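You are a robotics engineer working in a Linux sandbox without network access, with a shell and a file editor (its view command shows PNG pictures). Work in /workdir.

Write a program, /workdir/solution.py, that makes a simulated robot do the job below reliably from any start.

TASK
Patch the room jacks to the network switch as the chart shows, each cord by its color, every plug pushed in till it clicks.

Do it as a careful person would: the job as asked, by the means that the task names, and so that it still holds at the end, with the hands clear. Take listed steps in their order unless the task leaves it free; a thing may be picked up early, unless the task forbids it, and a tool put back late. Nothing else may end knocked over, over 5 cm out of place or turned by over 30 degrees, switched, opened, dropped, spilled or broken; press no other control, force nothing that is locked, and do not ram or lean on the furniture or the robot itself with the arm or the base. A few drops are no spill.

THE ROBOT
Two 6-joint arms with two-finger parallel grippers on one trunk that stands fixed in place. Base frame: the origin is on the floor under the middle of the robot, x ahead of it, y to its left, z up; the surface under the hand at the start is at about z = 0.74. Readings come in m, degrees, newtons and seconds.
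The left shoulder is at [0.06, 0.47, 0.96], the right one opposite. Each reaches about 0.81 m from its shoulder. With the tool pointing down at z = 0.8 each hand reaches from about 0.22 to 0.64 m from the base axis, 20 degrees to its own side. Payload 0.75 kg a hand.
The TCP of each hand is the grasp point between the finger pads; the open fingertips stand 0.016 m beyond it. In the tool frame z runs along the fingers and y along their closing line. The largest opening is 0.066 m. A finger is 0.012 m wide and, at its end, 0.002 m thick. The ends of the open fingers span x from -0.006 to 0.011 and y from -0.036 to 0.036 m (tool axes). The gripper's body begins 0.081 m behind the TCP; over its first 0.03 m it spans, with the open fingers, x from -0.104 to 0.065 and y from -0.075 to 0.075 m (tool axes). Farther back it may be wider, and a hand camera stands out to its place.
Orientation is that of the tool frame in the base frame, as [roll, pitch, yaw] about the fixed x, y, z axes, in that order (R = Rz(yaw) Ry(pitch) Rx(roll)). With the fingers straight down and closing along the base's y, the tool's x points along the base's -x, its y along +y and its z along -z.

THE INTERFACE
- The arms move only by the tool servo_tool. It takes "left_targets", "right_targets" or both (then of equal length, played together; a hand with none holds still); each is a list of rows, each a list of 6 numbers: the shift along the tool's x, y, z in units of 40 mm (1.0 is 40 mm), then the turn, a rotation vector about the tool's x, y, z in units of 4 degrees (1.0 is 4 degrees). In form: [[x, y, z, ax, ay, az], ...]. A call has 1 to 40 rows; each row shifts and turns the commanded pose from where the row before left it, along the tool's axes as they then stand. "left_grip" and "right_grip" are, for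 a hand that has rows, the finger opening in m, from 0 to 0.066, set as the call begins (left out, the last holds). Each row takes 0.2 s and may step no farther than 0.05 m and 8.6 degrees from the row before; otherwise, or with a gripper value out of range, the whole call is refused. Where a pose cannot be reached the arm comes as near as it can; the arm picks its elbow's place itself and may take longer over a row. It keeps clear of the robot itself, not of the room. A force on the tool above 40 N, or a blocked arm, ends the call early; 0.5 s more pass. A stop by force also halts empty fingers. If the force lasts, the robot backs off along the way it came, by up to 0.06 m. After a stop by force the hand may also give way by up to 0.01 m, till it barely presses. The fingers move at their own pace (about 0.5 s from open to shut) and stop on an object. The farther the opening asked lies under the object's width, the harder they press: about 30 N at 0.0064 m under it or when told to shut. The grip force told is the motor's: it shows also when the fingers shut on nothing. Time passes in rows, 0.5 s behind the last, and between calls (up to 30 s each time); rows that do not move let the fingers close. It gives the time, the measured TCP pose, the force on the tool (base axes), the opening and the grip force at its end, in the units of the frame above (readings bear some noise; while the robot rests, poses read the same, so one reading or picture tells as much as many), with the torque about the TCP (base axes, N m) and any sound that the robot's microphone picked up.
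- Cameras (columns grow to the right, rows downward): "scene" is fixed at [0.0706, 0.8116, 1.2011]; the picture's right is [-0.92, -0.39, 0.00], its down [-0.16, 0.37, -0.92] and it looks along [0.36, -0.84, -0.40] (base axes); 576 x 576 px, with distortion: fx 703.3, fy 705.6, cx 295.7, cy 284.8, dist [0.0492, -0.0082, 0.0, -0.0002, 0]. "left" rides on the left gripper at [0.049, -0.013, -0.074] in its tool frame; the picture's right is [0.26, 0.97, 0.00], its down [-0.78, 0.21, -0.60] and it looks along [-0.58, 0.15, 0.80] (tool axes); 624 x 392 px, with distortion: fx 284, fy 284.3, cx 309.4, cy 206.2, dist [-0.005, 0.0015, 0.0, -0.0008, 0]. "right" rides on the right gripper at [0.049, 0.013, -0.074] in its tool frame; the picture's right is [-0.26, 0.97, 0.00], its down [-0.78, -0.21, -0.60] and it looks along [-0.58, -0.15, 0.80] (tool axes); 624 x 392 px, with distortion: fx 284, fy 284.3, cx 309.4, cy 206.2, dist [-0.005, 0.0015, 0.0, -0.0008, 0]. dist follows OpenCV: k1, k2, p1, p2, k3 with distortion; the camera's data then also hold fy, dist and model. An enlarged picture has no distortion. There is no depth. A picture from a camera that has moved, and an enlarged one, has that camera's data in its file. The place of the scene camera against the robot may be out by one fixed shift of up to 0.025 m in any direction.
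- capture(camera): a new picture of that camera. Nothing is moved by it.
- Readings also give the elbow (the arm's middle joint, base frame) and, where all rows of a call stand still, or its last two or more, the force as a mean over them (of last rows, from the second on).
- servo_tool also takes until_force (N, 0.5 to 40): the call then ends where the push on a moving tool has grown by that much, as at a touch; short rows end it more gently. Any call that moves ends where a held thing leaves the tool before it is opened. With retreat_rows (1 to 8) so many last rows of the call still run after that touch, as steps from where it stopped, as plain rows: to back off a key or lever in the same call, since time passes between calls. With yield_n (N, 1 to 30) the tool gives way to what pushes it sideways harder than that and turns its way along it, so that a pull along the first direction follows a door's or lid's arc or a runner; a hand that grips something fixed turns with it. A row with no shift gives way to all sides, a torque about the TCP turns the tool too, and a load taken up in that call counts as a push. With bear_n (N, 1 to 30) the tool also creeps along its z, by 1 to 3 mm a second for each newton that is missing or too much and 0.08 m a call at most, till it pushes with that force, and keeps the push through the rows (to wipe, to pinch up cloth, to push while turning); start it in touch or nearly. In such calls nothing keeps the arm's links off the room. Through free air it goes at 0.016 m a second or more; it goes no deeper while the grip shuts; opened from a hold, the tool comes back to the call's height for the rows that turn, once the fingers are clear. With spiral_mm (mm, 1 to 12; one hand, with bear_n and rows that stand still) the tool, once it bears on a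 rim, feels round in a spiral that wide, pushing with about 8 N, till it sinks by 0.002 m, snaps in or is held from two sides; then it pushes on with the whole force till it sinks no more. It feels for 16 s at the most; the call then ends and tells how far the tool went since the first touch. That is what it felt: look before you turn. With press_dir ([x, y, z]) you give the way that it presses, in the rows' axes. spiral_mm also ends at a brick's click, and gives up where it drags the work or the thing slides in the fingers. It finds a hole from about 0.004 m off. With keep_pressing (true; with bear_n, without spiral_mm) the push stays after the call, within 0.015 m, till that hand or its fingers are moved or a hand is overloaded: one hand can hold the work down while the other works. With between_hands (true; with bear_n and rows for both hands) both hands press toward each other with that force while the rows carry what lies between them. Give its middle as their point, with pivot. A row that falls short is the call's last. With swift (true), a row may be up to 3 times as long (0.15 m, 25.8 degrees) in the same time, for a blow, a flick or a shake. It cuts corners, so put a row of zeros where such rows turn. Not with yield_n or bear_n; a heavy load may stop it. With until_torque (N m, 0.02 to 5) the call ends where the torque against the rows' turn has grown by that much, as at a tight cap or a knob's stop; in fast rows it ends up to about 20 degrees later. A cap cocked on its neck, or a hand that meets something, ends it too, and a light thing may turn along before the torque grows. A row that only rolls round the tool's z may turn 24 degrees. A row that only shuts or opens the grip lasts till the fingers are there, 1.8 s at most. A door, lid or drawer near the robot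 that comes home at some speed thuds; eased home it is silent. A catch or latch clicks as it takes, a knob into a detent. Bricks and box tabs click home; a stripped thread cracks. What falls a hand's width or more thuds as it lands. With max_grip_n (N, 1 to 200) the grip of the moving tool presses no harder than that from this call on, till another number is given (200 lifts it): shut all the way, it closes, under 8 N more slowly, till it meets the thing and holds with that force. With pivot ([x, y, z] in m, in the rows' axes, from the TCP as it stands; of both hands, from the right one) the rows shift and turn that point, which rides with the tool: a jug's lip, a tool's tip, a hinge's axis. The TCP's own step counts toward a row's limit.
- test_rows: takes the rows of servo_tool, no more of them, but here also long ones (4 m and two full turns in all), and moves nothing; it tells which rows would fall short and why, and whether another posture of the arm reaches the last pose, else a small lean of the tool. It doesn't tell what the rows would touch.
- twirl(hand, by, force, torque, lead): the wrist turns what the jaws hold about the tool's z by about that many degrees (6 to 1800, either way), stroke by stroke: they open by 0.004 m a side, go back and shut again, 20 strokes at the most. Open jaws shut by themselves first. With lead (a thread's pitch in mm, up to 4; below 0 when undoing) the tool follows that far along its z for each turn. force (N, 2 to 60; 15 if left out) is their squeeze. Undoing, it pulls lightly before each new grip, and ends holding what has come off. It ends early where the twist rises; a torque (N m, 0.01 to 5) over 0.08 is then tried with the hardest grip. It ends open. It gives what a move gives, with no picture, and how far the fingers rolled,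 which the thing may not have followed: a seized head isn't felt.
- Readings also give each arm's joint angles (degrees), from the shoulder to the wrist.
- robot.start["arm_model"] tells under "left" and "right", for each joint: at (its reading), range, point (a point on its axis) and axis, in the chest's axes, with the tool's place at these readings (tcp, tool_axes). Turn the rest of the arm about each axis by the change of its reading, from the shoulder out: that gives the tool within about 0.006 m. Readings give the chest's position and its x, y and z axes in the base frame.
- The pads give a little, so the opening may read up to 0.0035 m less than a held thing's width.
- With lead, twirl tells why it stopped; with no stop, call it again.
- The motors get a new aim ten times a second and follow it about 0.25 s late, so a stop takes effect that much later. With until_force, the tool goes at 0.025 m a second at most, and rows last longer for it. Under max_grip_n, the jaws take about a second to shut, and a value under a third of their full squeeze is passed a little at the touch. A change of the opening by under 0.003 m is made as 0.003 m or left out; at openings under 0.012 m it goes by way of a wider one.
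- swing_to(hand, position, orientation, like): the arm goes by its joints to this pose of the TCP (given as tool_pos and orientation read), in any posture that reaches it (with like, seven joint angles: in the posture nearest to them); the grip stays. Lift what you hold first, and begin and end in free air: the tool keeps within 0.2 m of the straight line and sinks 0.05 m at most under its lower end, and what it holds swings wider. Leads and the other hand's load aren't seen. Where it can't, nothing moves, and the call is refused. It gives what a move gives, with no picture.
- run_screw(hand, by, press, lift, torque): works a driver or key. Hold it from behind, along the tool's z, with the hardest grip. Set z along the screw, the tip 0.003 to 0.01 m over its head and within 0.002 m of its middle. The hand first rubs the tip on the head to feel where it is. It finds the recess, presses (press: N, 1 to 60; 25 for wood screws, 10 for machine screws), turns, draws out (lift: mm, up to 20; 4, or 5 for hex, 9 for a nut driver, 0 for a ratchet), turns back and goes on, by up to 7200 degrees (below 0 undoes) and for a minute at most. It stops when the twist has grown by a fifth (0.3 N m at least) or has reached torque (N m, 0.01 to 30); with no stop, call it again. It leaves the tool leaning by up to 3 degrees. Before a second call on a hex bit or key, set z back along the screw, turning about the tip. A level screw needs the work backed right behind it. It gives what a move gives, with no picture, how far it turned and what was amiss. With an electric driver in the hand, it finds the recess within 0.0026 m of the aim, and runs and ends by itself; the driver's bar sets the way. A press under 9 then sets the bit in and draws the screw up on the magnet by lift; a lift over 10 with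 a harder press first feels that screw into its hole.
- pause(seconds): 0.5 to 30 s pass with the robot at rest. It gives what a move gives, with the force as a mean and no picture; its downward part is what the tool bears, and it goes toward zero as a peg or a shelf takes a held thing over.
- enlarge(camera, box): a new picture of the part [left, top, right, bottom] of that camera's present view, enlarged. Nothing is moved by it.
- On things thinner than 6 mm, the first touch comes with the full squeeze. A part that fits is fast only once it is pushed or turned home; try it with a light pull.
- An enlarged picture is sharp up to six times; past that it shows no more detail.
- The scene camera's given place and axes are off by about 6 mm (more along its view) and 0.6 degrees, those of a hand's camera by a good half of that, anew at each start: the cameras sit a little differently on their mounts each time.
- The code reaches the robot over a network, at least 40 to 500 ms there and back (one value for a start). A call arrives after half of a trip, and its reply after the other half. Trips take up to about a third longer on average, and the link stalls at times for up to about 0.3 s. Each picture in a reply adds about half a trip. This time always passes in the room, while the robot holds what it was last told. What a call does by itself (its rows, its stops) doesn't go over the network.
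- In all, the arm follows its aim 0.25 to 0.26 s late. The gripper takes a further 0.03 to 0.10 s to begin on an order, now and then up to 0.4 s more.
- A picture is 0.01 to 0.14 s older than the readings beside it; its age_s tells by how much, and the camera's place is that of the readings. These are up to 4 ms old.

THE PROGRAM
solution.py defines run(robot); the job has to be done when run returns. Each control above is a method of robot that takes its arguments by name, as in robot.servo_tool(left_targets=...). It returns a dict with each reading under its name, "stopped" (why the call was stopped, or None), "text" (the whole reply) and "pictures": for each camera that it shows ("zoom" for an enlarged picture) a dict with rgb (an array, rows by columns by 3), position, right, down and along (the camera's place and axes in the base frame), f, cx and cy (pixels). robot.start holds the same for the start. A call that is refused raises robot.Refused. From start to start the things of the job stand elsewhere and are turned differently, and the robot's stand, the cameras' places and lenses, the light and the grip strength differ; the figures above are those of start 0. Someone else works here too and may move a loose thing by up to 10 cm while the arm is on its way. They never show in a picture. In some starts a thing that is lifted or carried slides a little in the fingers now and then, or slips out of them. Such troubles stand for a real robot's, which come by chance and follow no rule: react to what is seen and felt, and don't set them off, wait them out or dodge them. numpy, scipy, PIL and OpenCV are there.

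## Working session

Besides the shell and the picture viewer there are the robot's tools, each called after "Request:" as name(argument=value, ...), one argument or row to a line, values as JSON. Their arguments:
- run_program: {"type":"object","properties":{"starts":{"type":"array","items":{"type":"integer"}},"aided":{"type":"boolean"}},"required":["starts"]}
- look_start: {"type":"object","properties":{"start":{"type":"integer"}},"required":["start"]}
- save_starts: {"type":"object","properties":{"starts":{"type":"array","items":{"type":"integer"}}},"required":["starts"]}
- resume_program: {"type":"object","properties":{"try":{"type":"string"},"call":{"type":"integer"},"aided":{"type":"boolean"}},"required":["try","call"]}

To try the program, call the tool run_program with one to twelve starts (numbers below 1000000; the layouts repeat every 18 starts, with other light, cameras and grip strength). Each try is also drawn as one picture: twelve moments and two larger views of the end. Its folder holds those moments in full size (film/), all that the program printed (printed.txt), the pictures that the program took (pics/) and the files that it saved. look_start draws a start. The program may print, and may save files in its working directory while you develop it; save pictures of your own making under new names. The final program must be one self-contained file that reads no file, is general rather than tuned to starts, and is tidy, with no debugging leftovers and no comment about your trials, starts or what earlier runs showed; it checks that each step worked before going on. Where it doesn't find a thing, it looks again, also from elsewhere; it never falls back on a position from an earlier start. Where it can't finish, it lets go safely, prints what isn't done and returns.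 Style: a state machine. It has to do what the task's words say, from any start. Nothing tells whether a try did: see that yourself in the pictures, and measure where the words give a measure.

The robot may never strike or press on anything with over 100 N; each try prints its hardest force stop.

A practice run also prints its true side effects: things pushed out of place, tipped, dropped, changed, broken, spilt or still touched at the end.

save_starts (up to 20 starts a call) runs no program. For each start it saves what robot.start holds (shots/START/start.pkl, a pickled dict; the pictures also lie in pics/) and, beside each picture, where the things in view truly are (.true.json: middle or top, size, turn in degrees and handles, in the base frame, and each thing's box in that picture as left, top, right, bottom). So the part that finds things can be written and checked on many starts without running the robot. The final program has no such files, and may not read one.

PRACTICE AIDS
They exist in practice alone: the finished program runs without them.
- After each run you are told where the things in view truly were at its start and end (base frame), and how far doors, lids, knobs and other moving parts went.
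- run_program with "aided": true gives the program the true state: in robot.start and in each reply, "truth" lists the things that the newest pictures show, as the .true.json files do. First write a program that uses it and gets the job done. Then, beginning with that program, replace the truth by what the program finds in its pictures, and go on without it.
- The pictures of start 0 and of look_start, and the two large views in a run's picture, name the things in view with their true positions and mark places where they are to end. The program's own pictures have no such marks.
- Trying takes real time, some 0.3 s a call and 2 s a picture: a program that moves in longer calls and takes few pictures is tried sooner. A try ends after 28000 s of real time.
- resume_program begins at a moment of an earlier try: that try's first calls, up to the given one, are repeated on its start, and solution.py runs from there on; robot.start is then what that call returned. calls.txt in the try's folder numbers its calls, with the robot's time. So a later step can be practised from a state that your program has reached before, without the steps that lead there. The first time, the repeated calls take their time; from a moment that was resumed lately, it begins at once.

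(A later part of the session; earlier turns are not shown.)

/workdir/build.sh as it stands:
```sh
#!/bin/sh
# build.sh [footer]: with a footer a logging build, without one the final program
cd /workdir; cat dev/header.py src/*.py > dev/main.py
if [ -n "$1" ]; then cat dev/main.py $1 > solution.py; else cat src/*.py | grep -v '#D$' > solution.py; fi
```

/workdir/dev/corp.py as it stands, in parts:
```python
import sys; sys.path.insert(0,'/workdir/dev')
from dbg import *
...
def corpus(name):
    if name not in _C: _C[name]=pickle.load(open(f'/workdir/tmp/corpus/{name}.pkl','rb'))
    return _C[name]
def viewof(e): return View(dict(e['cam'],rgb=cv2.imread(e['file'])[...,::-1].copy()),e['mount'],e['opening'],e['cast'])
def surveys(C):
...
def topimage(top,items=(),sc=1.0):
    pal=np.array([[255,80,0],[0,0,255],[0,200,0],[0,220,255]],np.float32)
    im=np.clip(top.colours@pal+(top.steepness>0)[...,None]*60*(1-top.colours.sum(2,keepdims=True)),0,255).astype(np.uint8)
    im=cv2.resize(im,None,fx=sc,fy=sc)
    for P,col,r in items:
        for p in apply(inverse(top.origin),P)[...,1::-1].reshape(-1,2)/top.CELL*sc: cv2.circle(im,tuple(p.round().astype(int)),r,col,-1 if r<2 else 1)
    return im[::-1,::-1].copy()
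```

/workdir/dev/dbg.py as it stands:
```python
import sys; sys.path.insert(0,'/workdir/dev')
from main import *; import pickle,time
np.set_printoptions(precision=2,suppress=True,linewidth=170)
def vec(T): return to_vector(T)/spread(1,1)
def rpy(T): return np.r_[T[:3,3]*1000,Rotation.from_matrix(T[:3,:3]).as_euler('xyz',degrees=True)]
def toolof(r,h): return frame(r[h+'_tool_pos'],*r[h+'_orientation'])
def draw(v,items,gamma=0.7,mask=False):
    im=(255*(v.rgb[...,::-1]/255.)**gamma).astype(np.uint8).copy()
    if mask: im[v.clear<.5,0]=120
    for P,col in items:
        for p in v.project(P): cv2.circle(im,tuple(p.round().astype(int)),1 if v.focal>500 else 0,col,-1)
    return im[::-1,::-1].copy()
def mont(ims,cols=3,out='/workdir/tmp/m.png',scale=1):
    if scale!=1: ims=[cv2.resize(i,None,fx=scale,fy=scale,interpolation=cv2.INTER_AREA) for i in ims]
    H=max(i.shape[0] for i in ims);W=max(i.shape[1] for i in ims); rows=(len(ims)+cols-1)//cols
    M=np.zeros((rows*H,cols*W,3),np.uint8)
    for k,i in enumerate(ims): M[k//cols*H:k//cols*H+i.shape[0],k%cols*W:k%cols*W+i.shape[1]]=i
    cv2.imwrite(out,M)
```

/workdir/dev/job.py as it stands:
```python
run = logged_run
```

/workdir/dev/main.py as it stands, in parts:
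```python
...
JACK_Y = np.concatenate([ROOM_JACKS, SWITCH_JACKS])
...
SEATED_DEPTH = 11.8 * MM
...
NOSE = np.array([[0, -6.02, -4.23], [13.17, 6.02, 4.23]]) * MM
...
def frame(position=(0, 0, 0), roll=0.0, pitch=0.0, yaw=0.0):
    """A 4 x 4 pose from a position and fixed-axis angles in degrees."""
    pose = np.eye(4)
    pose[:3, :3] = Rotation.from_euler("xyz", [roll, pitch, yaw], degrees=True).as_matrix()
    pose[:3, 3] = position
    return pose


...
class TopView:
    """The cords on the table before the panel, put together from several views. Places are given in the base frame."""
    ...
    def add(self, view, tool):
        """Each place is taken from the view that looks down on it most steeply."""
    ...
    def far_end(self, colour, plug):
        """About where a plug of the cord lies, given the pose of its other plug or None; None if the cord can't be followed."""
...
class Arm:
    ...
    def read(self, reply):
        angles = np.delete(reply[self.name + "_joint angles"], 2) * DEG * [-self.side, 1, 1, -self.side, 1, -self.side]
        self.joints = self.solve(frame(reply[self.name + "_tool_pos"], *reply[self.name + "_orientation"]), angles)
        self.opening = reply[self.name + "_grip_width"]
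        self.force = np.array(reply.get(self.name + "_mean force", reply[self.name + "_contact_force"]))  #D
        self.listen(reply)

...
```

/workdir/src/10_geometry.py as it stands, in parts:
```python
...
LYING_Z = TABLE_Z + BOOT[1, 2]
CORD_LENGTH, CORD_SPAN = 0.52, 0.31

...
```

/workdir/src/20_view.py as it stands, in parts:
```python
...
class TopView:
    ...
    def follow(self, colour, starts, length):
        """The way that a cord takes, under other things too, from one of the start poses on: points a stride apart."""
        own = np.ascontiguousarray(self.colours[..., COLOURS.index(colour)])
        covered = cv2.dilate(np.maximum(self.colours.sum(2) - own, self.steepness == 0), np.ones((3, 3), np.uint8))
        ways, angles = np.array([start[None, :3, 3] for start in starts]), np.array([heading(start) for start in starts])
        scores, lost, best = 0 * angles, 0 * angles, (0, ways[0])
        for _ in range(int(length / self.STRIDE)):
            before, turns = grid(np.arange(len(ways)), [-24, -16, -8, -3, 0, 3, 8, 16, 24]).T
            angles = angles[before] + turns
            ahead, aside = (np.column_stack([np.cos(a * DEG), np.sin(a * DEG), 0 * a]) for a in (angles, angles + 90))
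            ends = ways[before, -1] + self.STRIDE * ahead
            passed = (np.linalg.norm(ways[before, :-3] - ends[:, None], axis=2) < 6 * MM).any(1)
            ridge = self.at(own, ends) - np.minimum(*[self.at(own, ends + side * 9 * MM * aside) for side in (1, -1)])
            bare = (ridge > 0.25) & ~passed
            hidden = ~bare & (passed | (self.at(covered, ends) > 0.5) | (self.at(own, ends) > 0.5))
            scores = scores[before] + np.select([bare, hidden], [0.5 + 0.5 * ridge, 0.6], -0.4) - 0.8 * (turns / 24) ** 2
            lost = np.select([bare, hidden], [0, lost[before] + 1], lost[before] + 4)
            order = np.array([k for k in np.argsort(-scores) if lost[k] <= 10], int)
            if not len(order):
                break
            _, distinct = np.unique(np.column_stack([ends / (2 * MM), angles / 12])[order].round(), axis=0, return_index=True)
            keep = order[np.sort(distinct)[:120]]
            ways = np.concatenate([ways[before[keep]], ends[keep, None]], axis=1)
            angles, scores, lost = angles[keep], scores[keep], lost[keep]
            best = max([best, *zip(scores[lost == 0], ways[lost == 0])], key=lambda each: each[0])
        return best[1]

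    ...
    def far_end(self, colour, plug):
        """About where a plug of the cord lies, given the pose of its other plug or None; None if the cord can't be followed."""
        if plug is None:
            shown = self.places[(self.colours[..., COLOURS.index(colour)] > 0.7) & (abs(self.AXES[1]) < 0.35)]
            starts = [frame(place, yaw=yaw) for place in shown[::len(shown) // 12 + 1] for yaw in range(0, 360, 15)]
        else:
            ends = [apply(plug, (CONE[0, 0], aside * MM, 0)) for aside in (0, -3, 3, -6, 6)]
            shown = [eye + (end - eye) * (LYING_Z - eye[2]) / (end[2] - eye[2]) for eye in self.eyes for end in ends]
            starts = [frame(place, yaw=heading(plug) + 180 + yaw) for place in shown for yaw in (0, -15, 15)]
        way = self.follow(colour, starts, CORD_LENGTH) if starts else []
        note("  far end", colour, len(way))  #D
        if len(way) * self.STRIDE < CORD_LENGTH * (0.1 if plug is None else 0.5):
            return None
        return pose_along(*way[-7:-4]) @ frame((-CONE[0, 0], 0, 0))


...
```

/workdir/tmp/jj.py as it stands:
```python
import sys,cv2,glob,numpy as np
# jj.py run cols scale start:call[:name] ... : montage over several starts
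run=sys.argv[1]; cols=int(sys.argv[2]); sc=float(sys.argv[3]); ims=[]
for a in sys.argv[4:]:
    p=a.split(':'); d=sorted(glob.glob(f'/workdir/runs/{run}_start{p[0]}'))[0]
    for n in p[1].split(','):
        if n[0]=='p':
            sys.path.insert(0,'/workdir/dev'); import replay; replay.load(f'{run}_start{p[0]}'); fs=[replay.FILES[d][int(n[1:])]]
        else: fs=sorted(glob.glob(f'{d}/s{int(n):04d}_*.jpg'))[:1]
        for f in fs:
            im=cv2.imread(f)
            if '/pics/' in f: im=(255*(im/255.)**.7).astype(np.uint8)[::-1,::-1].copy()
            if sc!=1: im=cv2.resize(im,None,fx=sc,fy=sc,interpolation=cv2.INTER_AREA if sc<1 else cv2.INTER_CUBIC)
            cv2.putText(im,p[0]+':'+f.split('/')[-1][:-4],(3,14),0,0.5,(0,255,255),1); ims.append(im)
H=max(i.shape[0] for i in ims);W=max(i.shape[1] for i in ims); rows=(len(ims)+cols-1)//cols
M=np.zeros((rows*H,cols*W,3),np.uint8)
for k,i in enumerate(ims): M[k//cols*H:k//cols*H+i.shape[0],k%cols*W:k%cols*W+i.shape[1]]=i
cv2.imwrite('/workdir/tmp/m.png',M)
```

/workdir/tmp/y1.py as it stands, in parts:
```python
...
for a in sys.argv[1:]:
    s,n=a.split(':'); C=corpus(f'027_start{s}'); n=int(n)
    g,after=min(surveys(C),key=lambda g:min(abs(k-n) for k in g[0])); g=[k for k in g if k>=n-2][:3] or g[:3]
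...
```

View /workdir/tmp/m.png

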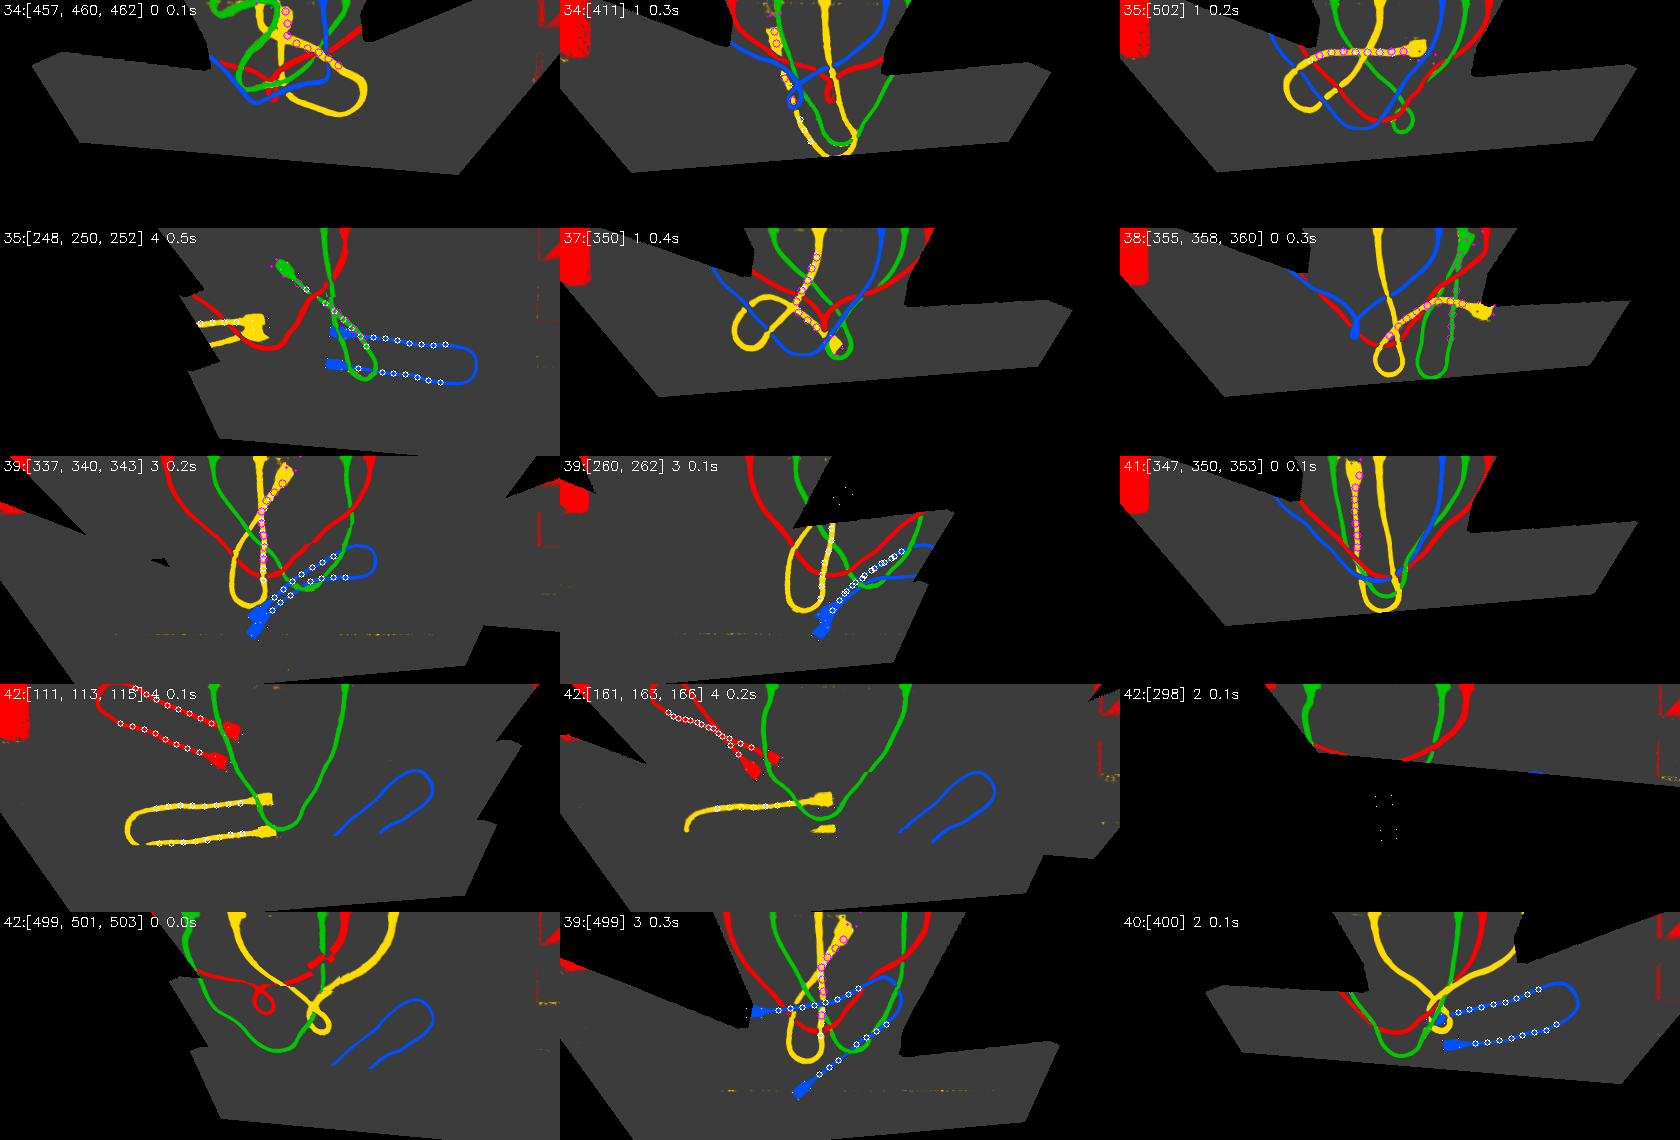

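```bash
cd /workdir; sleep 60; ls tmp/corpus | wc -l;  python3 tmp/y1.py 34:457 34:410 35:503 43:376 37:350 38:355 39:337 41:347 42:111 43:509 36:449 45:200
```

```text
11
yellow 85; yellow 41; yellow 82; green 44; blue 42; yellow 78; green 43; yellow 81; yellow 40; yellow 81; blue 52; blue 47; green 81; blue 78; 
```

View /workdir/tmp/m.png

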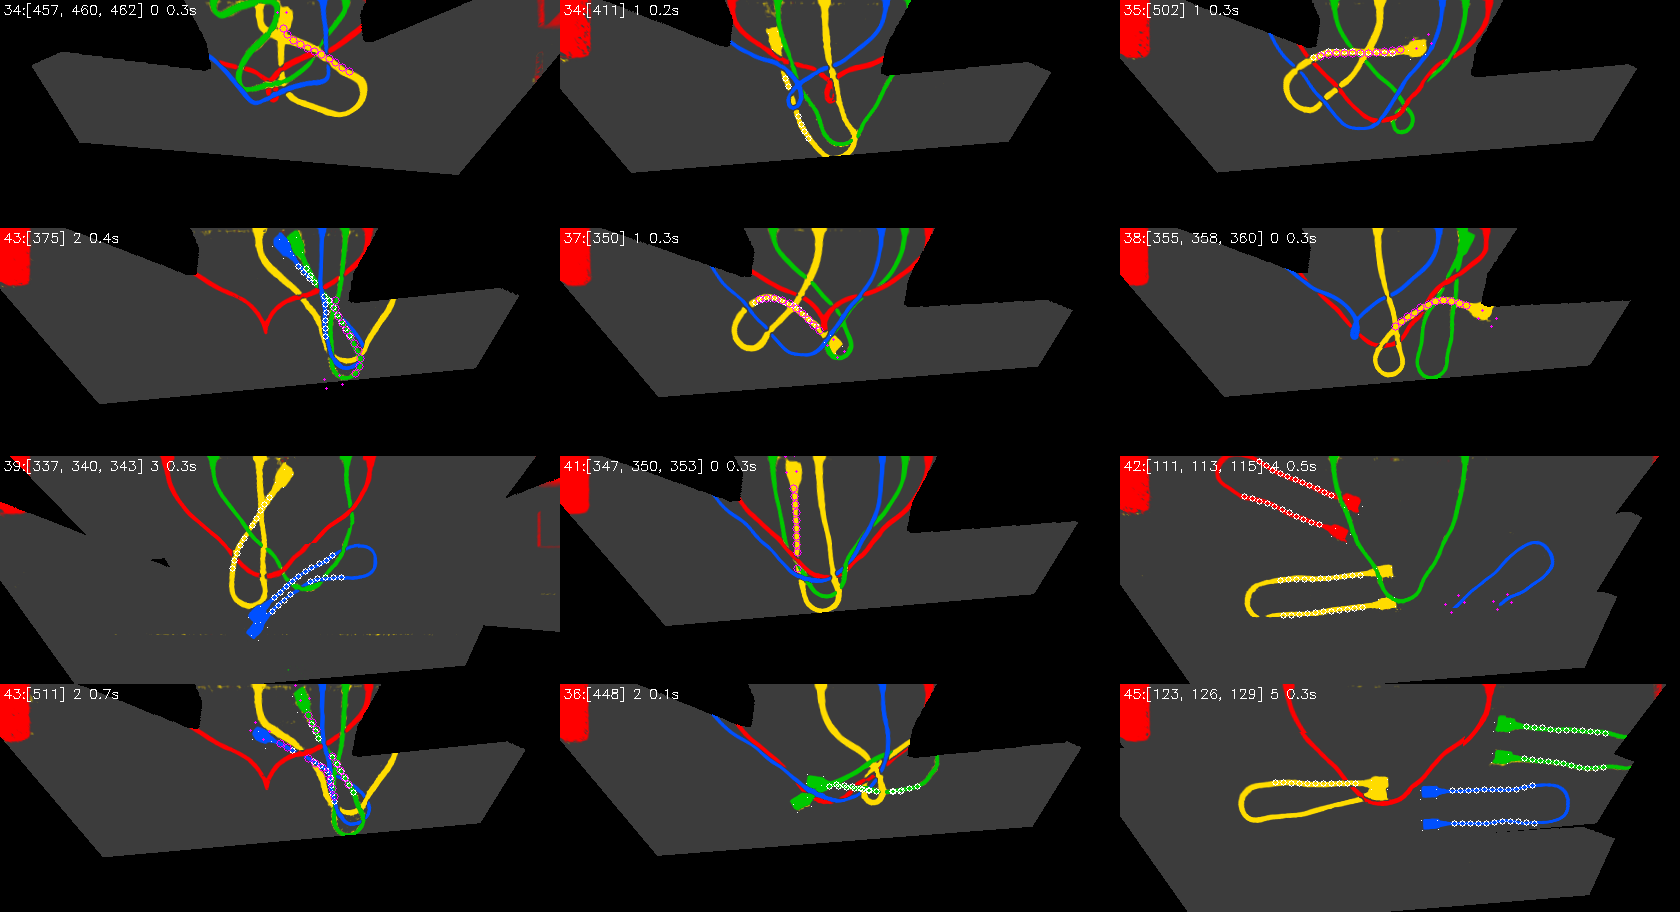

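```bash
cd /workdir; cat > tmp/y2.py <<'E'
import sys; sys.path.insert(0,'/workdir/dev')
from corp import *
import main
ims=[]
old=TopView.follow
for a in sys.argv[1:]:
    s,n=a.split(':'); C=corpus(f'027_start{s}'); n=int(n)
    g,after=min(surveys(C),key=lambda g:min(abs(k-n) for k in g[0])); g=[k for k in g if k>=n-2][:3] or g[:3]
    e=C[g[-1]]; top=TopView(e['panel']); items=[]
    for k in g: top.add(viewof(C[k]),C[k]['tool'])
    def fol(s,*a):
        w=old(s,*a); items.append((w,(255,255,255),1)); return w
    TopView.follow=fol
    for j,c in e['filled'].items():
        if list(e['filled'].values()).count(c)==1: top.far_end(c,e['panel']@frame((0,JACK_Y[j],0))@frame((SEATED_DEPTH-NOSE[1,0],0,0)))
    im=topimage(top,items,2)[:400,440:-440].copy(); cv2.putText(im,f'{s}:{g}',(3,14),0,0.45,(255,255,255),1); ims.append(im)
mont(ims,4)
E
python3 tmp/y2.py 34:410 43:376 38:355 39:337
```

```text
(no output)
```

View /workdir/tmp/m.png

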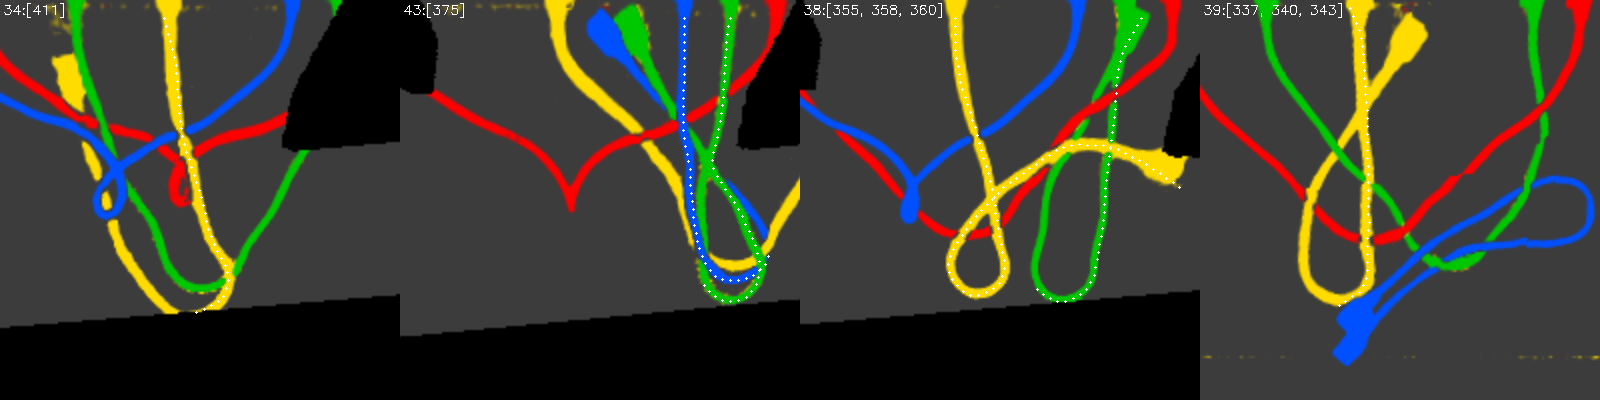

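```bash
cd /workdir; python3 - <<'E'
p='src/20_view.py'; s=open(p).read()
s=s.replace('''            keep = order[np.sort(distinct)[:120]]
''','''            order = order[np.sort(distinct)]
            keep = np.concatenate([order[lost[order] == count][:15 if count else 70] for count in range(11)])
''').replace('''            order = np.array([k for k in np.argsort(-scores) if lost[k] <= 10], int)
            if not len(order):
                break
''','''            if lost.min() > 10:
                break
            order = np.argsort(-scores)
''')
open(p,'w').write(s)
E
./build.sh dev/job.py; python3 tmp/y2.py 34:410 43:376 38:355 39:337 44:398 44:325 34:457 37:350 43:509 39:499 35:250 36:156
```

```text
(no output)
```

View /workdir/tmp/m.png

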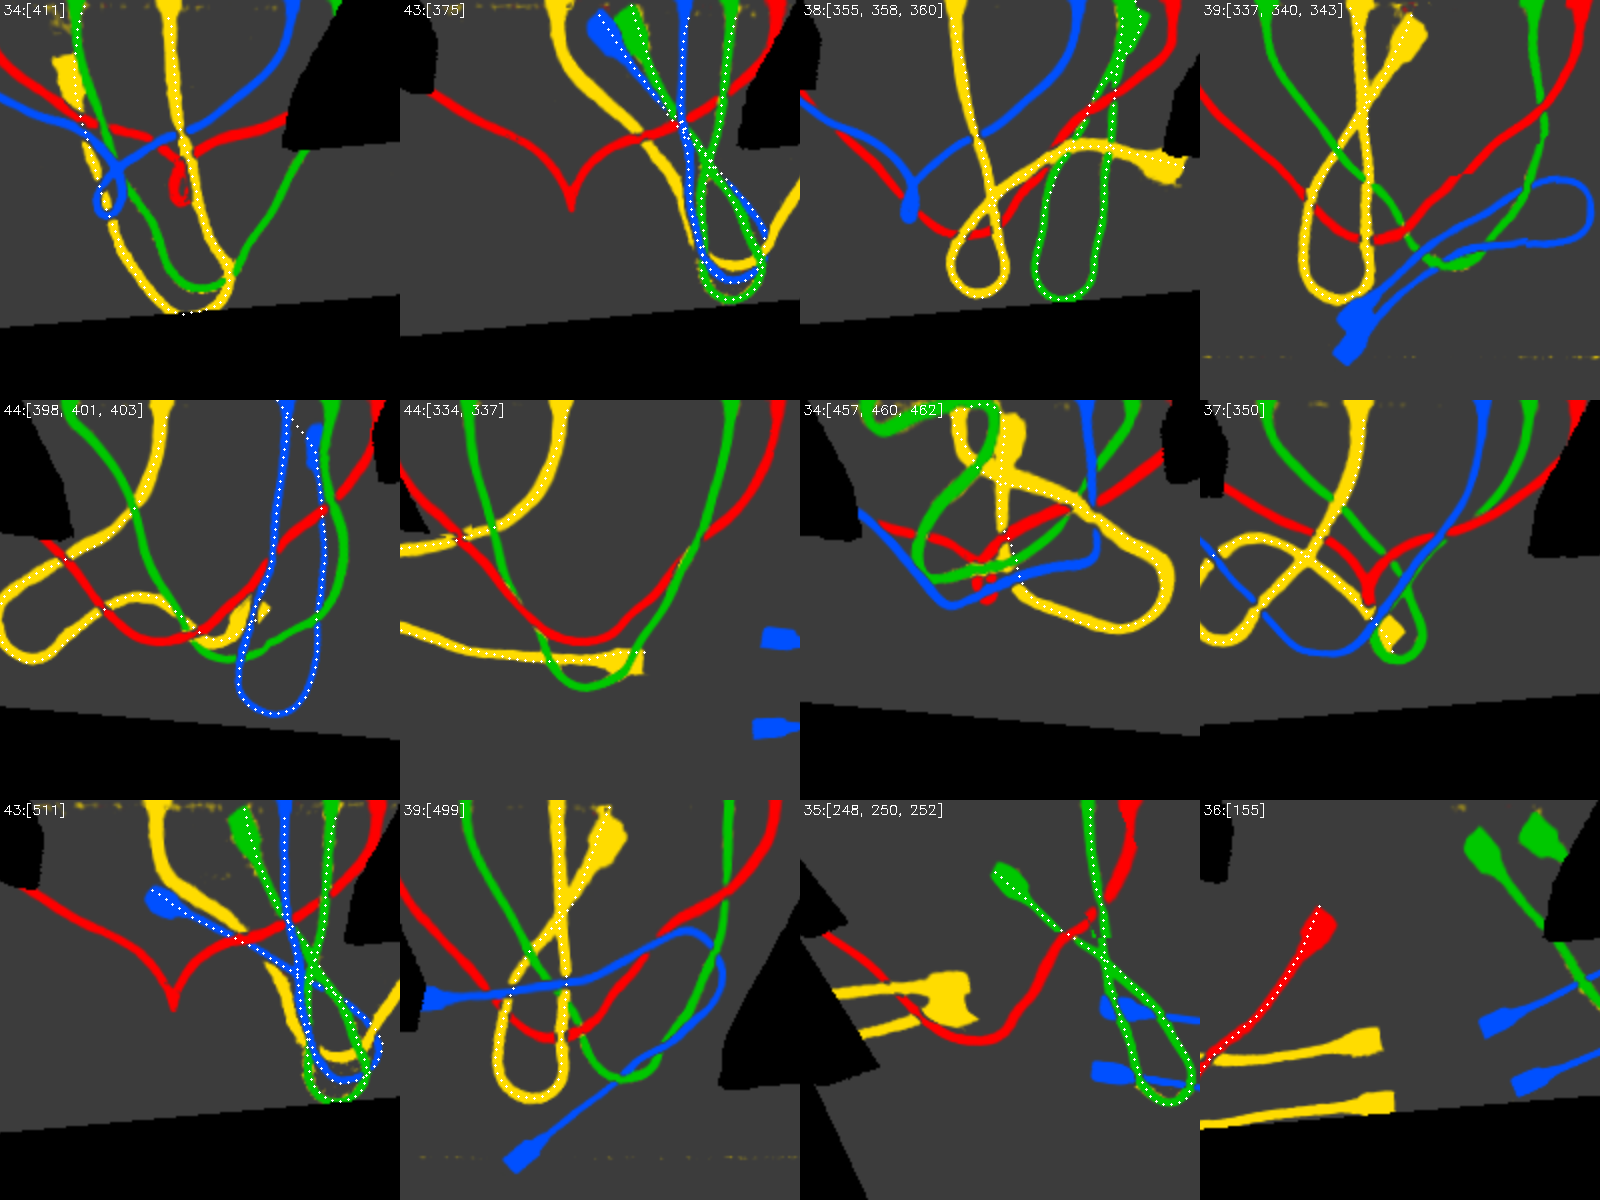

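```bash
cd /workdir; sed -i 's/CORD_LENGTH, CORD_SPAN = 0.52, 0.31/CORD_LENGTH, CORD_SPAN = 0.485, 0.31/' src/10_geometry.py; sed -i 's/pose_along(\*way\[-7:-4\])/pose_along(*way[-9:-6])/' src/20_view.py; cat > tmp/y3.py <<'E'
import re,glob,sys
# plans that ended in a bad hold: way picture and held picture
out=[]
for d in sorted(glob.glob('/workdir/runs/%s_*'%sys.argv[1])):
    way=held=None; line=''
    for l in open(d+'/log.txt'):
        n=l.split(']')[0][1:]
        if 'way in' in l: way=n; line=l.split('way in')[1].strip()
        if '  held' in l: held=n
        if 'SETBACK' in l and ('badly' in l or ('carry' in l)) and way: out.append(f"{d[-2:]}:{way},{held}"); print(d[-2:],n,line[:90],file=sys.stderr); way=None
print(' '.join(out))
E
A=$(python3 tmp/y3.py 027); echo $A; python3 tmp/jj.py 027 6 0.45 $(echo $A | cut -d' ' -f1-18)
```

```text
34:45,55 34:416,426 35:256,266 35:338,350 35:363,373 35:451,461 35:511,536 35:551,561 35:573,583 37:264,274 37:354,364 37:376,386 38:234,244 41:226,236 43:446,456 43:515,525 43:546,556 44:99,109 44:316,32634 55 [0.02, 0.07, 0.08, 0.08, 0.09, 0.1, 0.11, 0.11, 0.12, 0.14, 0.15] 0 False
34 427 [0.02, 0.14, 0.2, 0.25, 0.39, 0.56, 0.67, 0.75, 0.8, 0.78, 0.73] 0 False
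35 266 [0.0, 0.06, 0.07, 0.08, 0.09, 0.1, 0.11, 0.11, 0.12, 0.14, 0.15] 0 False
35 350 [0.0, 0.06, 0.07, 0.08, 0.09, 0.1, 0.11, 0.11, 0.15, 0.27, 0.34] 0 False
35 373 [0.0, 0.06, 0.07, 0.08, 0.09, 0.1, 0.11, 0.11, 0.19, 0.31, 0.33] 0 False
35 461 [0.0, 0.06, 0.07, 0.09, 0.18, 0.3, 0.35, 0.34, 0.26, 0.17, 0.19] 0 False
35 536 [0.0, 0.06, 0.07, 0.08, 0.09, 0.1, 0.11, 0.11] 0 False
35 561 [0.22, 0.28, 0.24, 0.25, 0.31, 0.37, 0.4, 0.38, 0.28, 0.18, 0.15] 42 True
35 583 [0.45, 0.56, 0.56, 0.52, 0.54, 0.55, 0.59] 0 False
37 274 [0.17, 0.18, 0.07, 0.08, 0.09, 0.1, 0.11, 0.11, 0.12, 0.14, 0.15] 10 True
37 364 [0.54, 0.33, 0.16, 0.08, 0.1, 0.16, 0.28] 14 True
37 386 [0.31, 0.21, 0.07, 0.08, 0.09, 0.1, 0.11, 0.11, 0.12, 0.15] 10 True
38 244 [0.14, 0.28, 0.28, 0.29, 0.18, 0.1, 0.11, 0.11, 0.12, 0.14, 0.15] 22 True
41 236 [0.13, 0.24, 0.28, 0.38, 0.42, 0.31, 0.25, 0.22, 0.12, 0.14, 0.15] 34 True
43 456 [0.39, 0.42, 0.46, 0.5, 0.54, 0.58, 0.6, 0.57, 0.52, 0.47, 0.43] 0 False
43 526 [0.39, 0.44, 0.48, 0.54, 0.57, 0.56, 0.51, 0.46, 0.4, 0.35, 0.33] 42 False
43 556 [0.12, 0.26, 0.32, 0.33, 0.33, 0.41, 0.53, 0.57, 0.55, 0.53, 0.46] 0 True
44 109 [0.03, 0.07, 0.08, 0.08, 0.09, 0.1, 0.11, 0.11, 0.12, 0.14, 0.15] 0 False
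44 326 [0.23, 0.12, 0.08, 0.08, 0.13, 0.23, 0.32, 0.42, 0.47, 0.49, 0.52] 14 True
```

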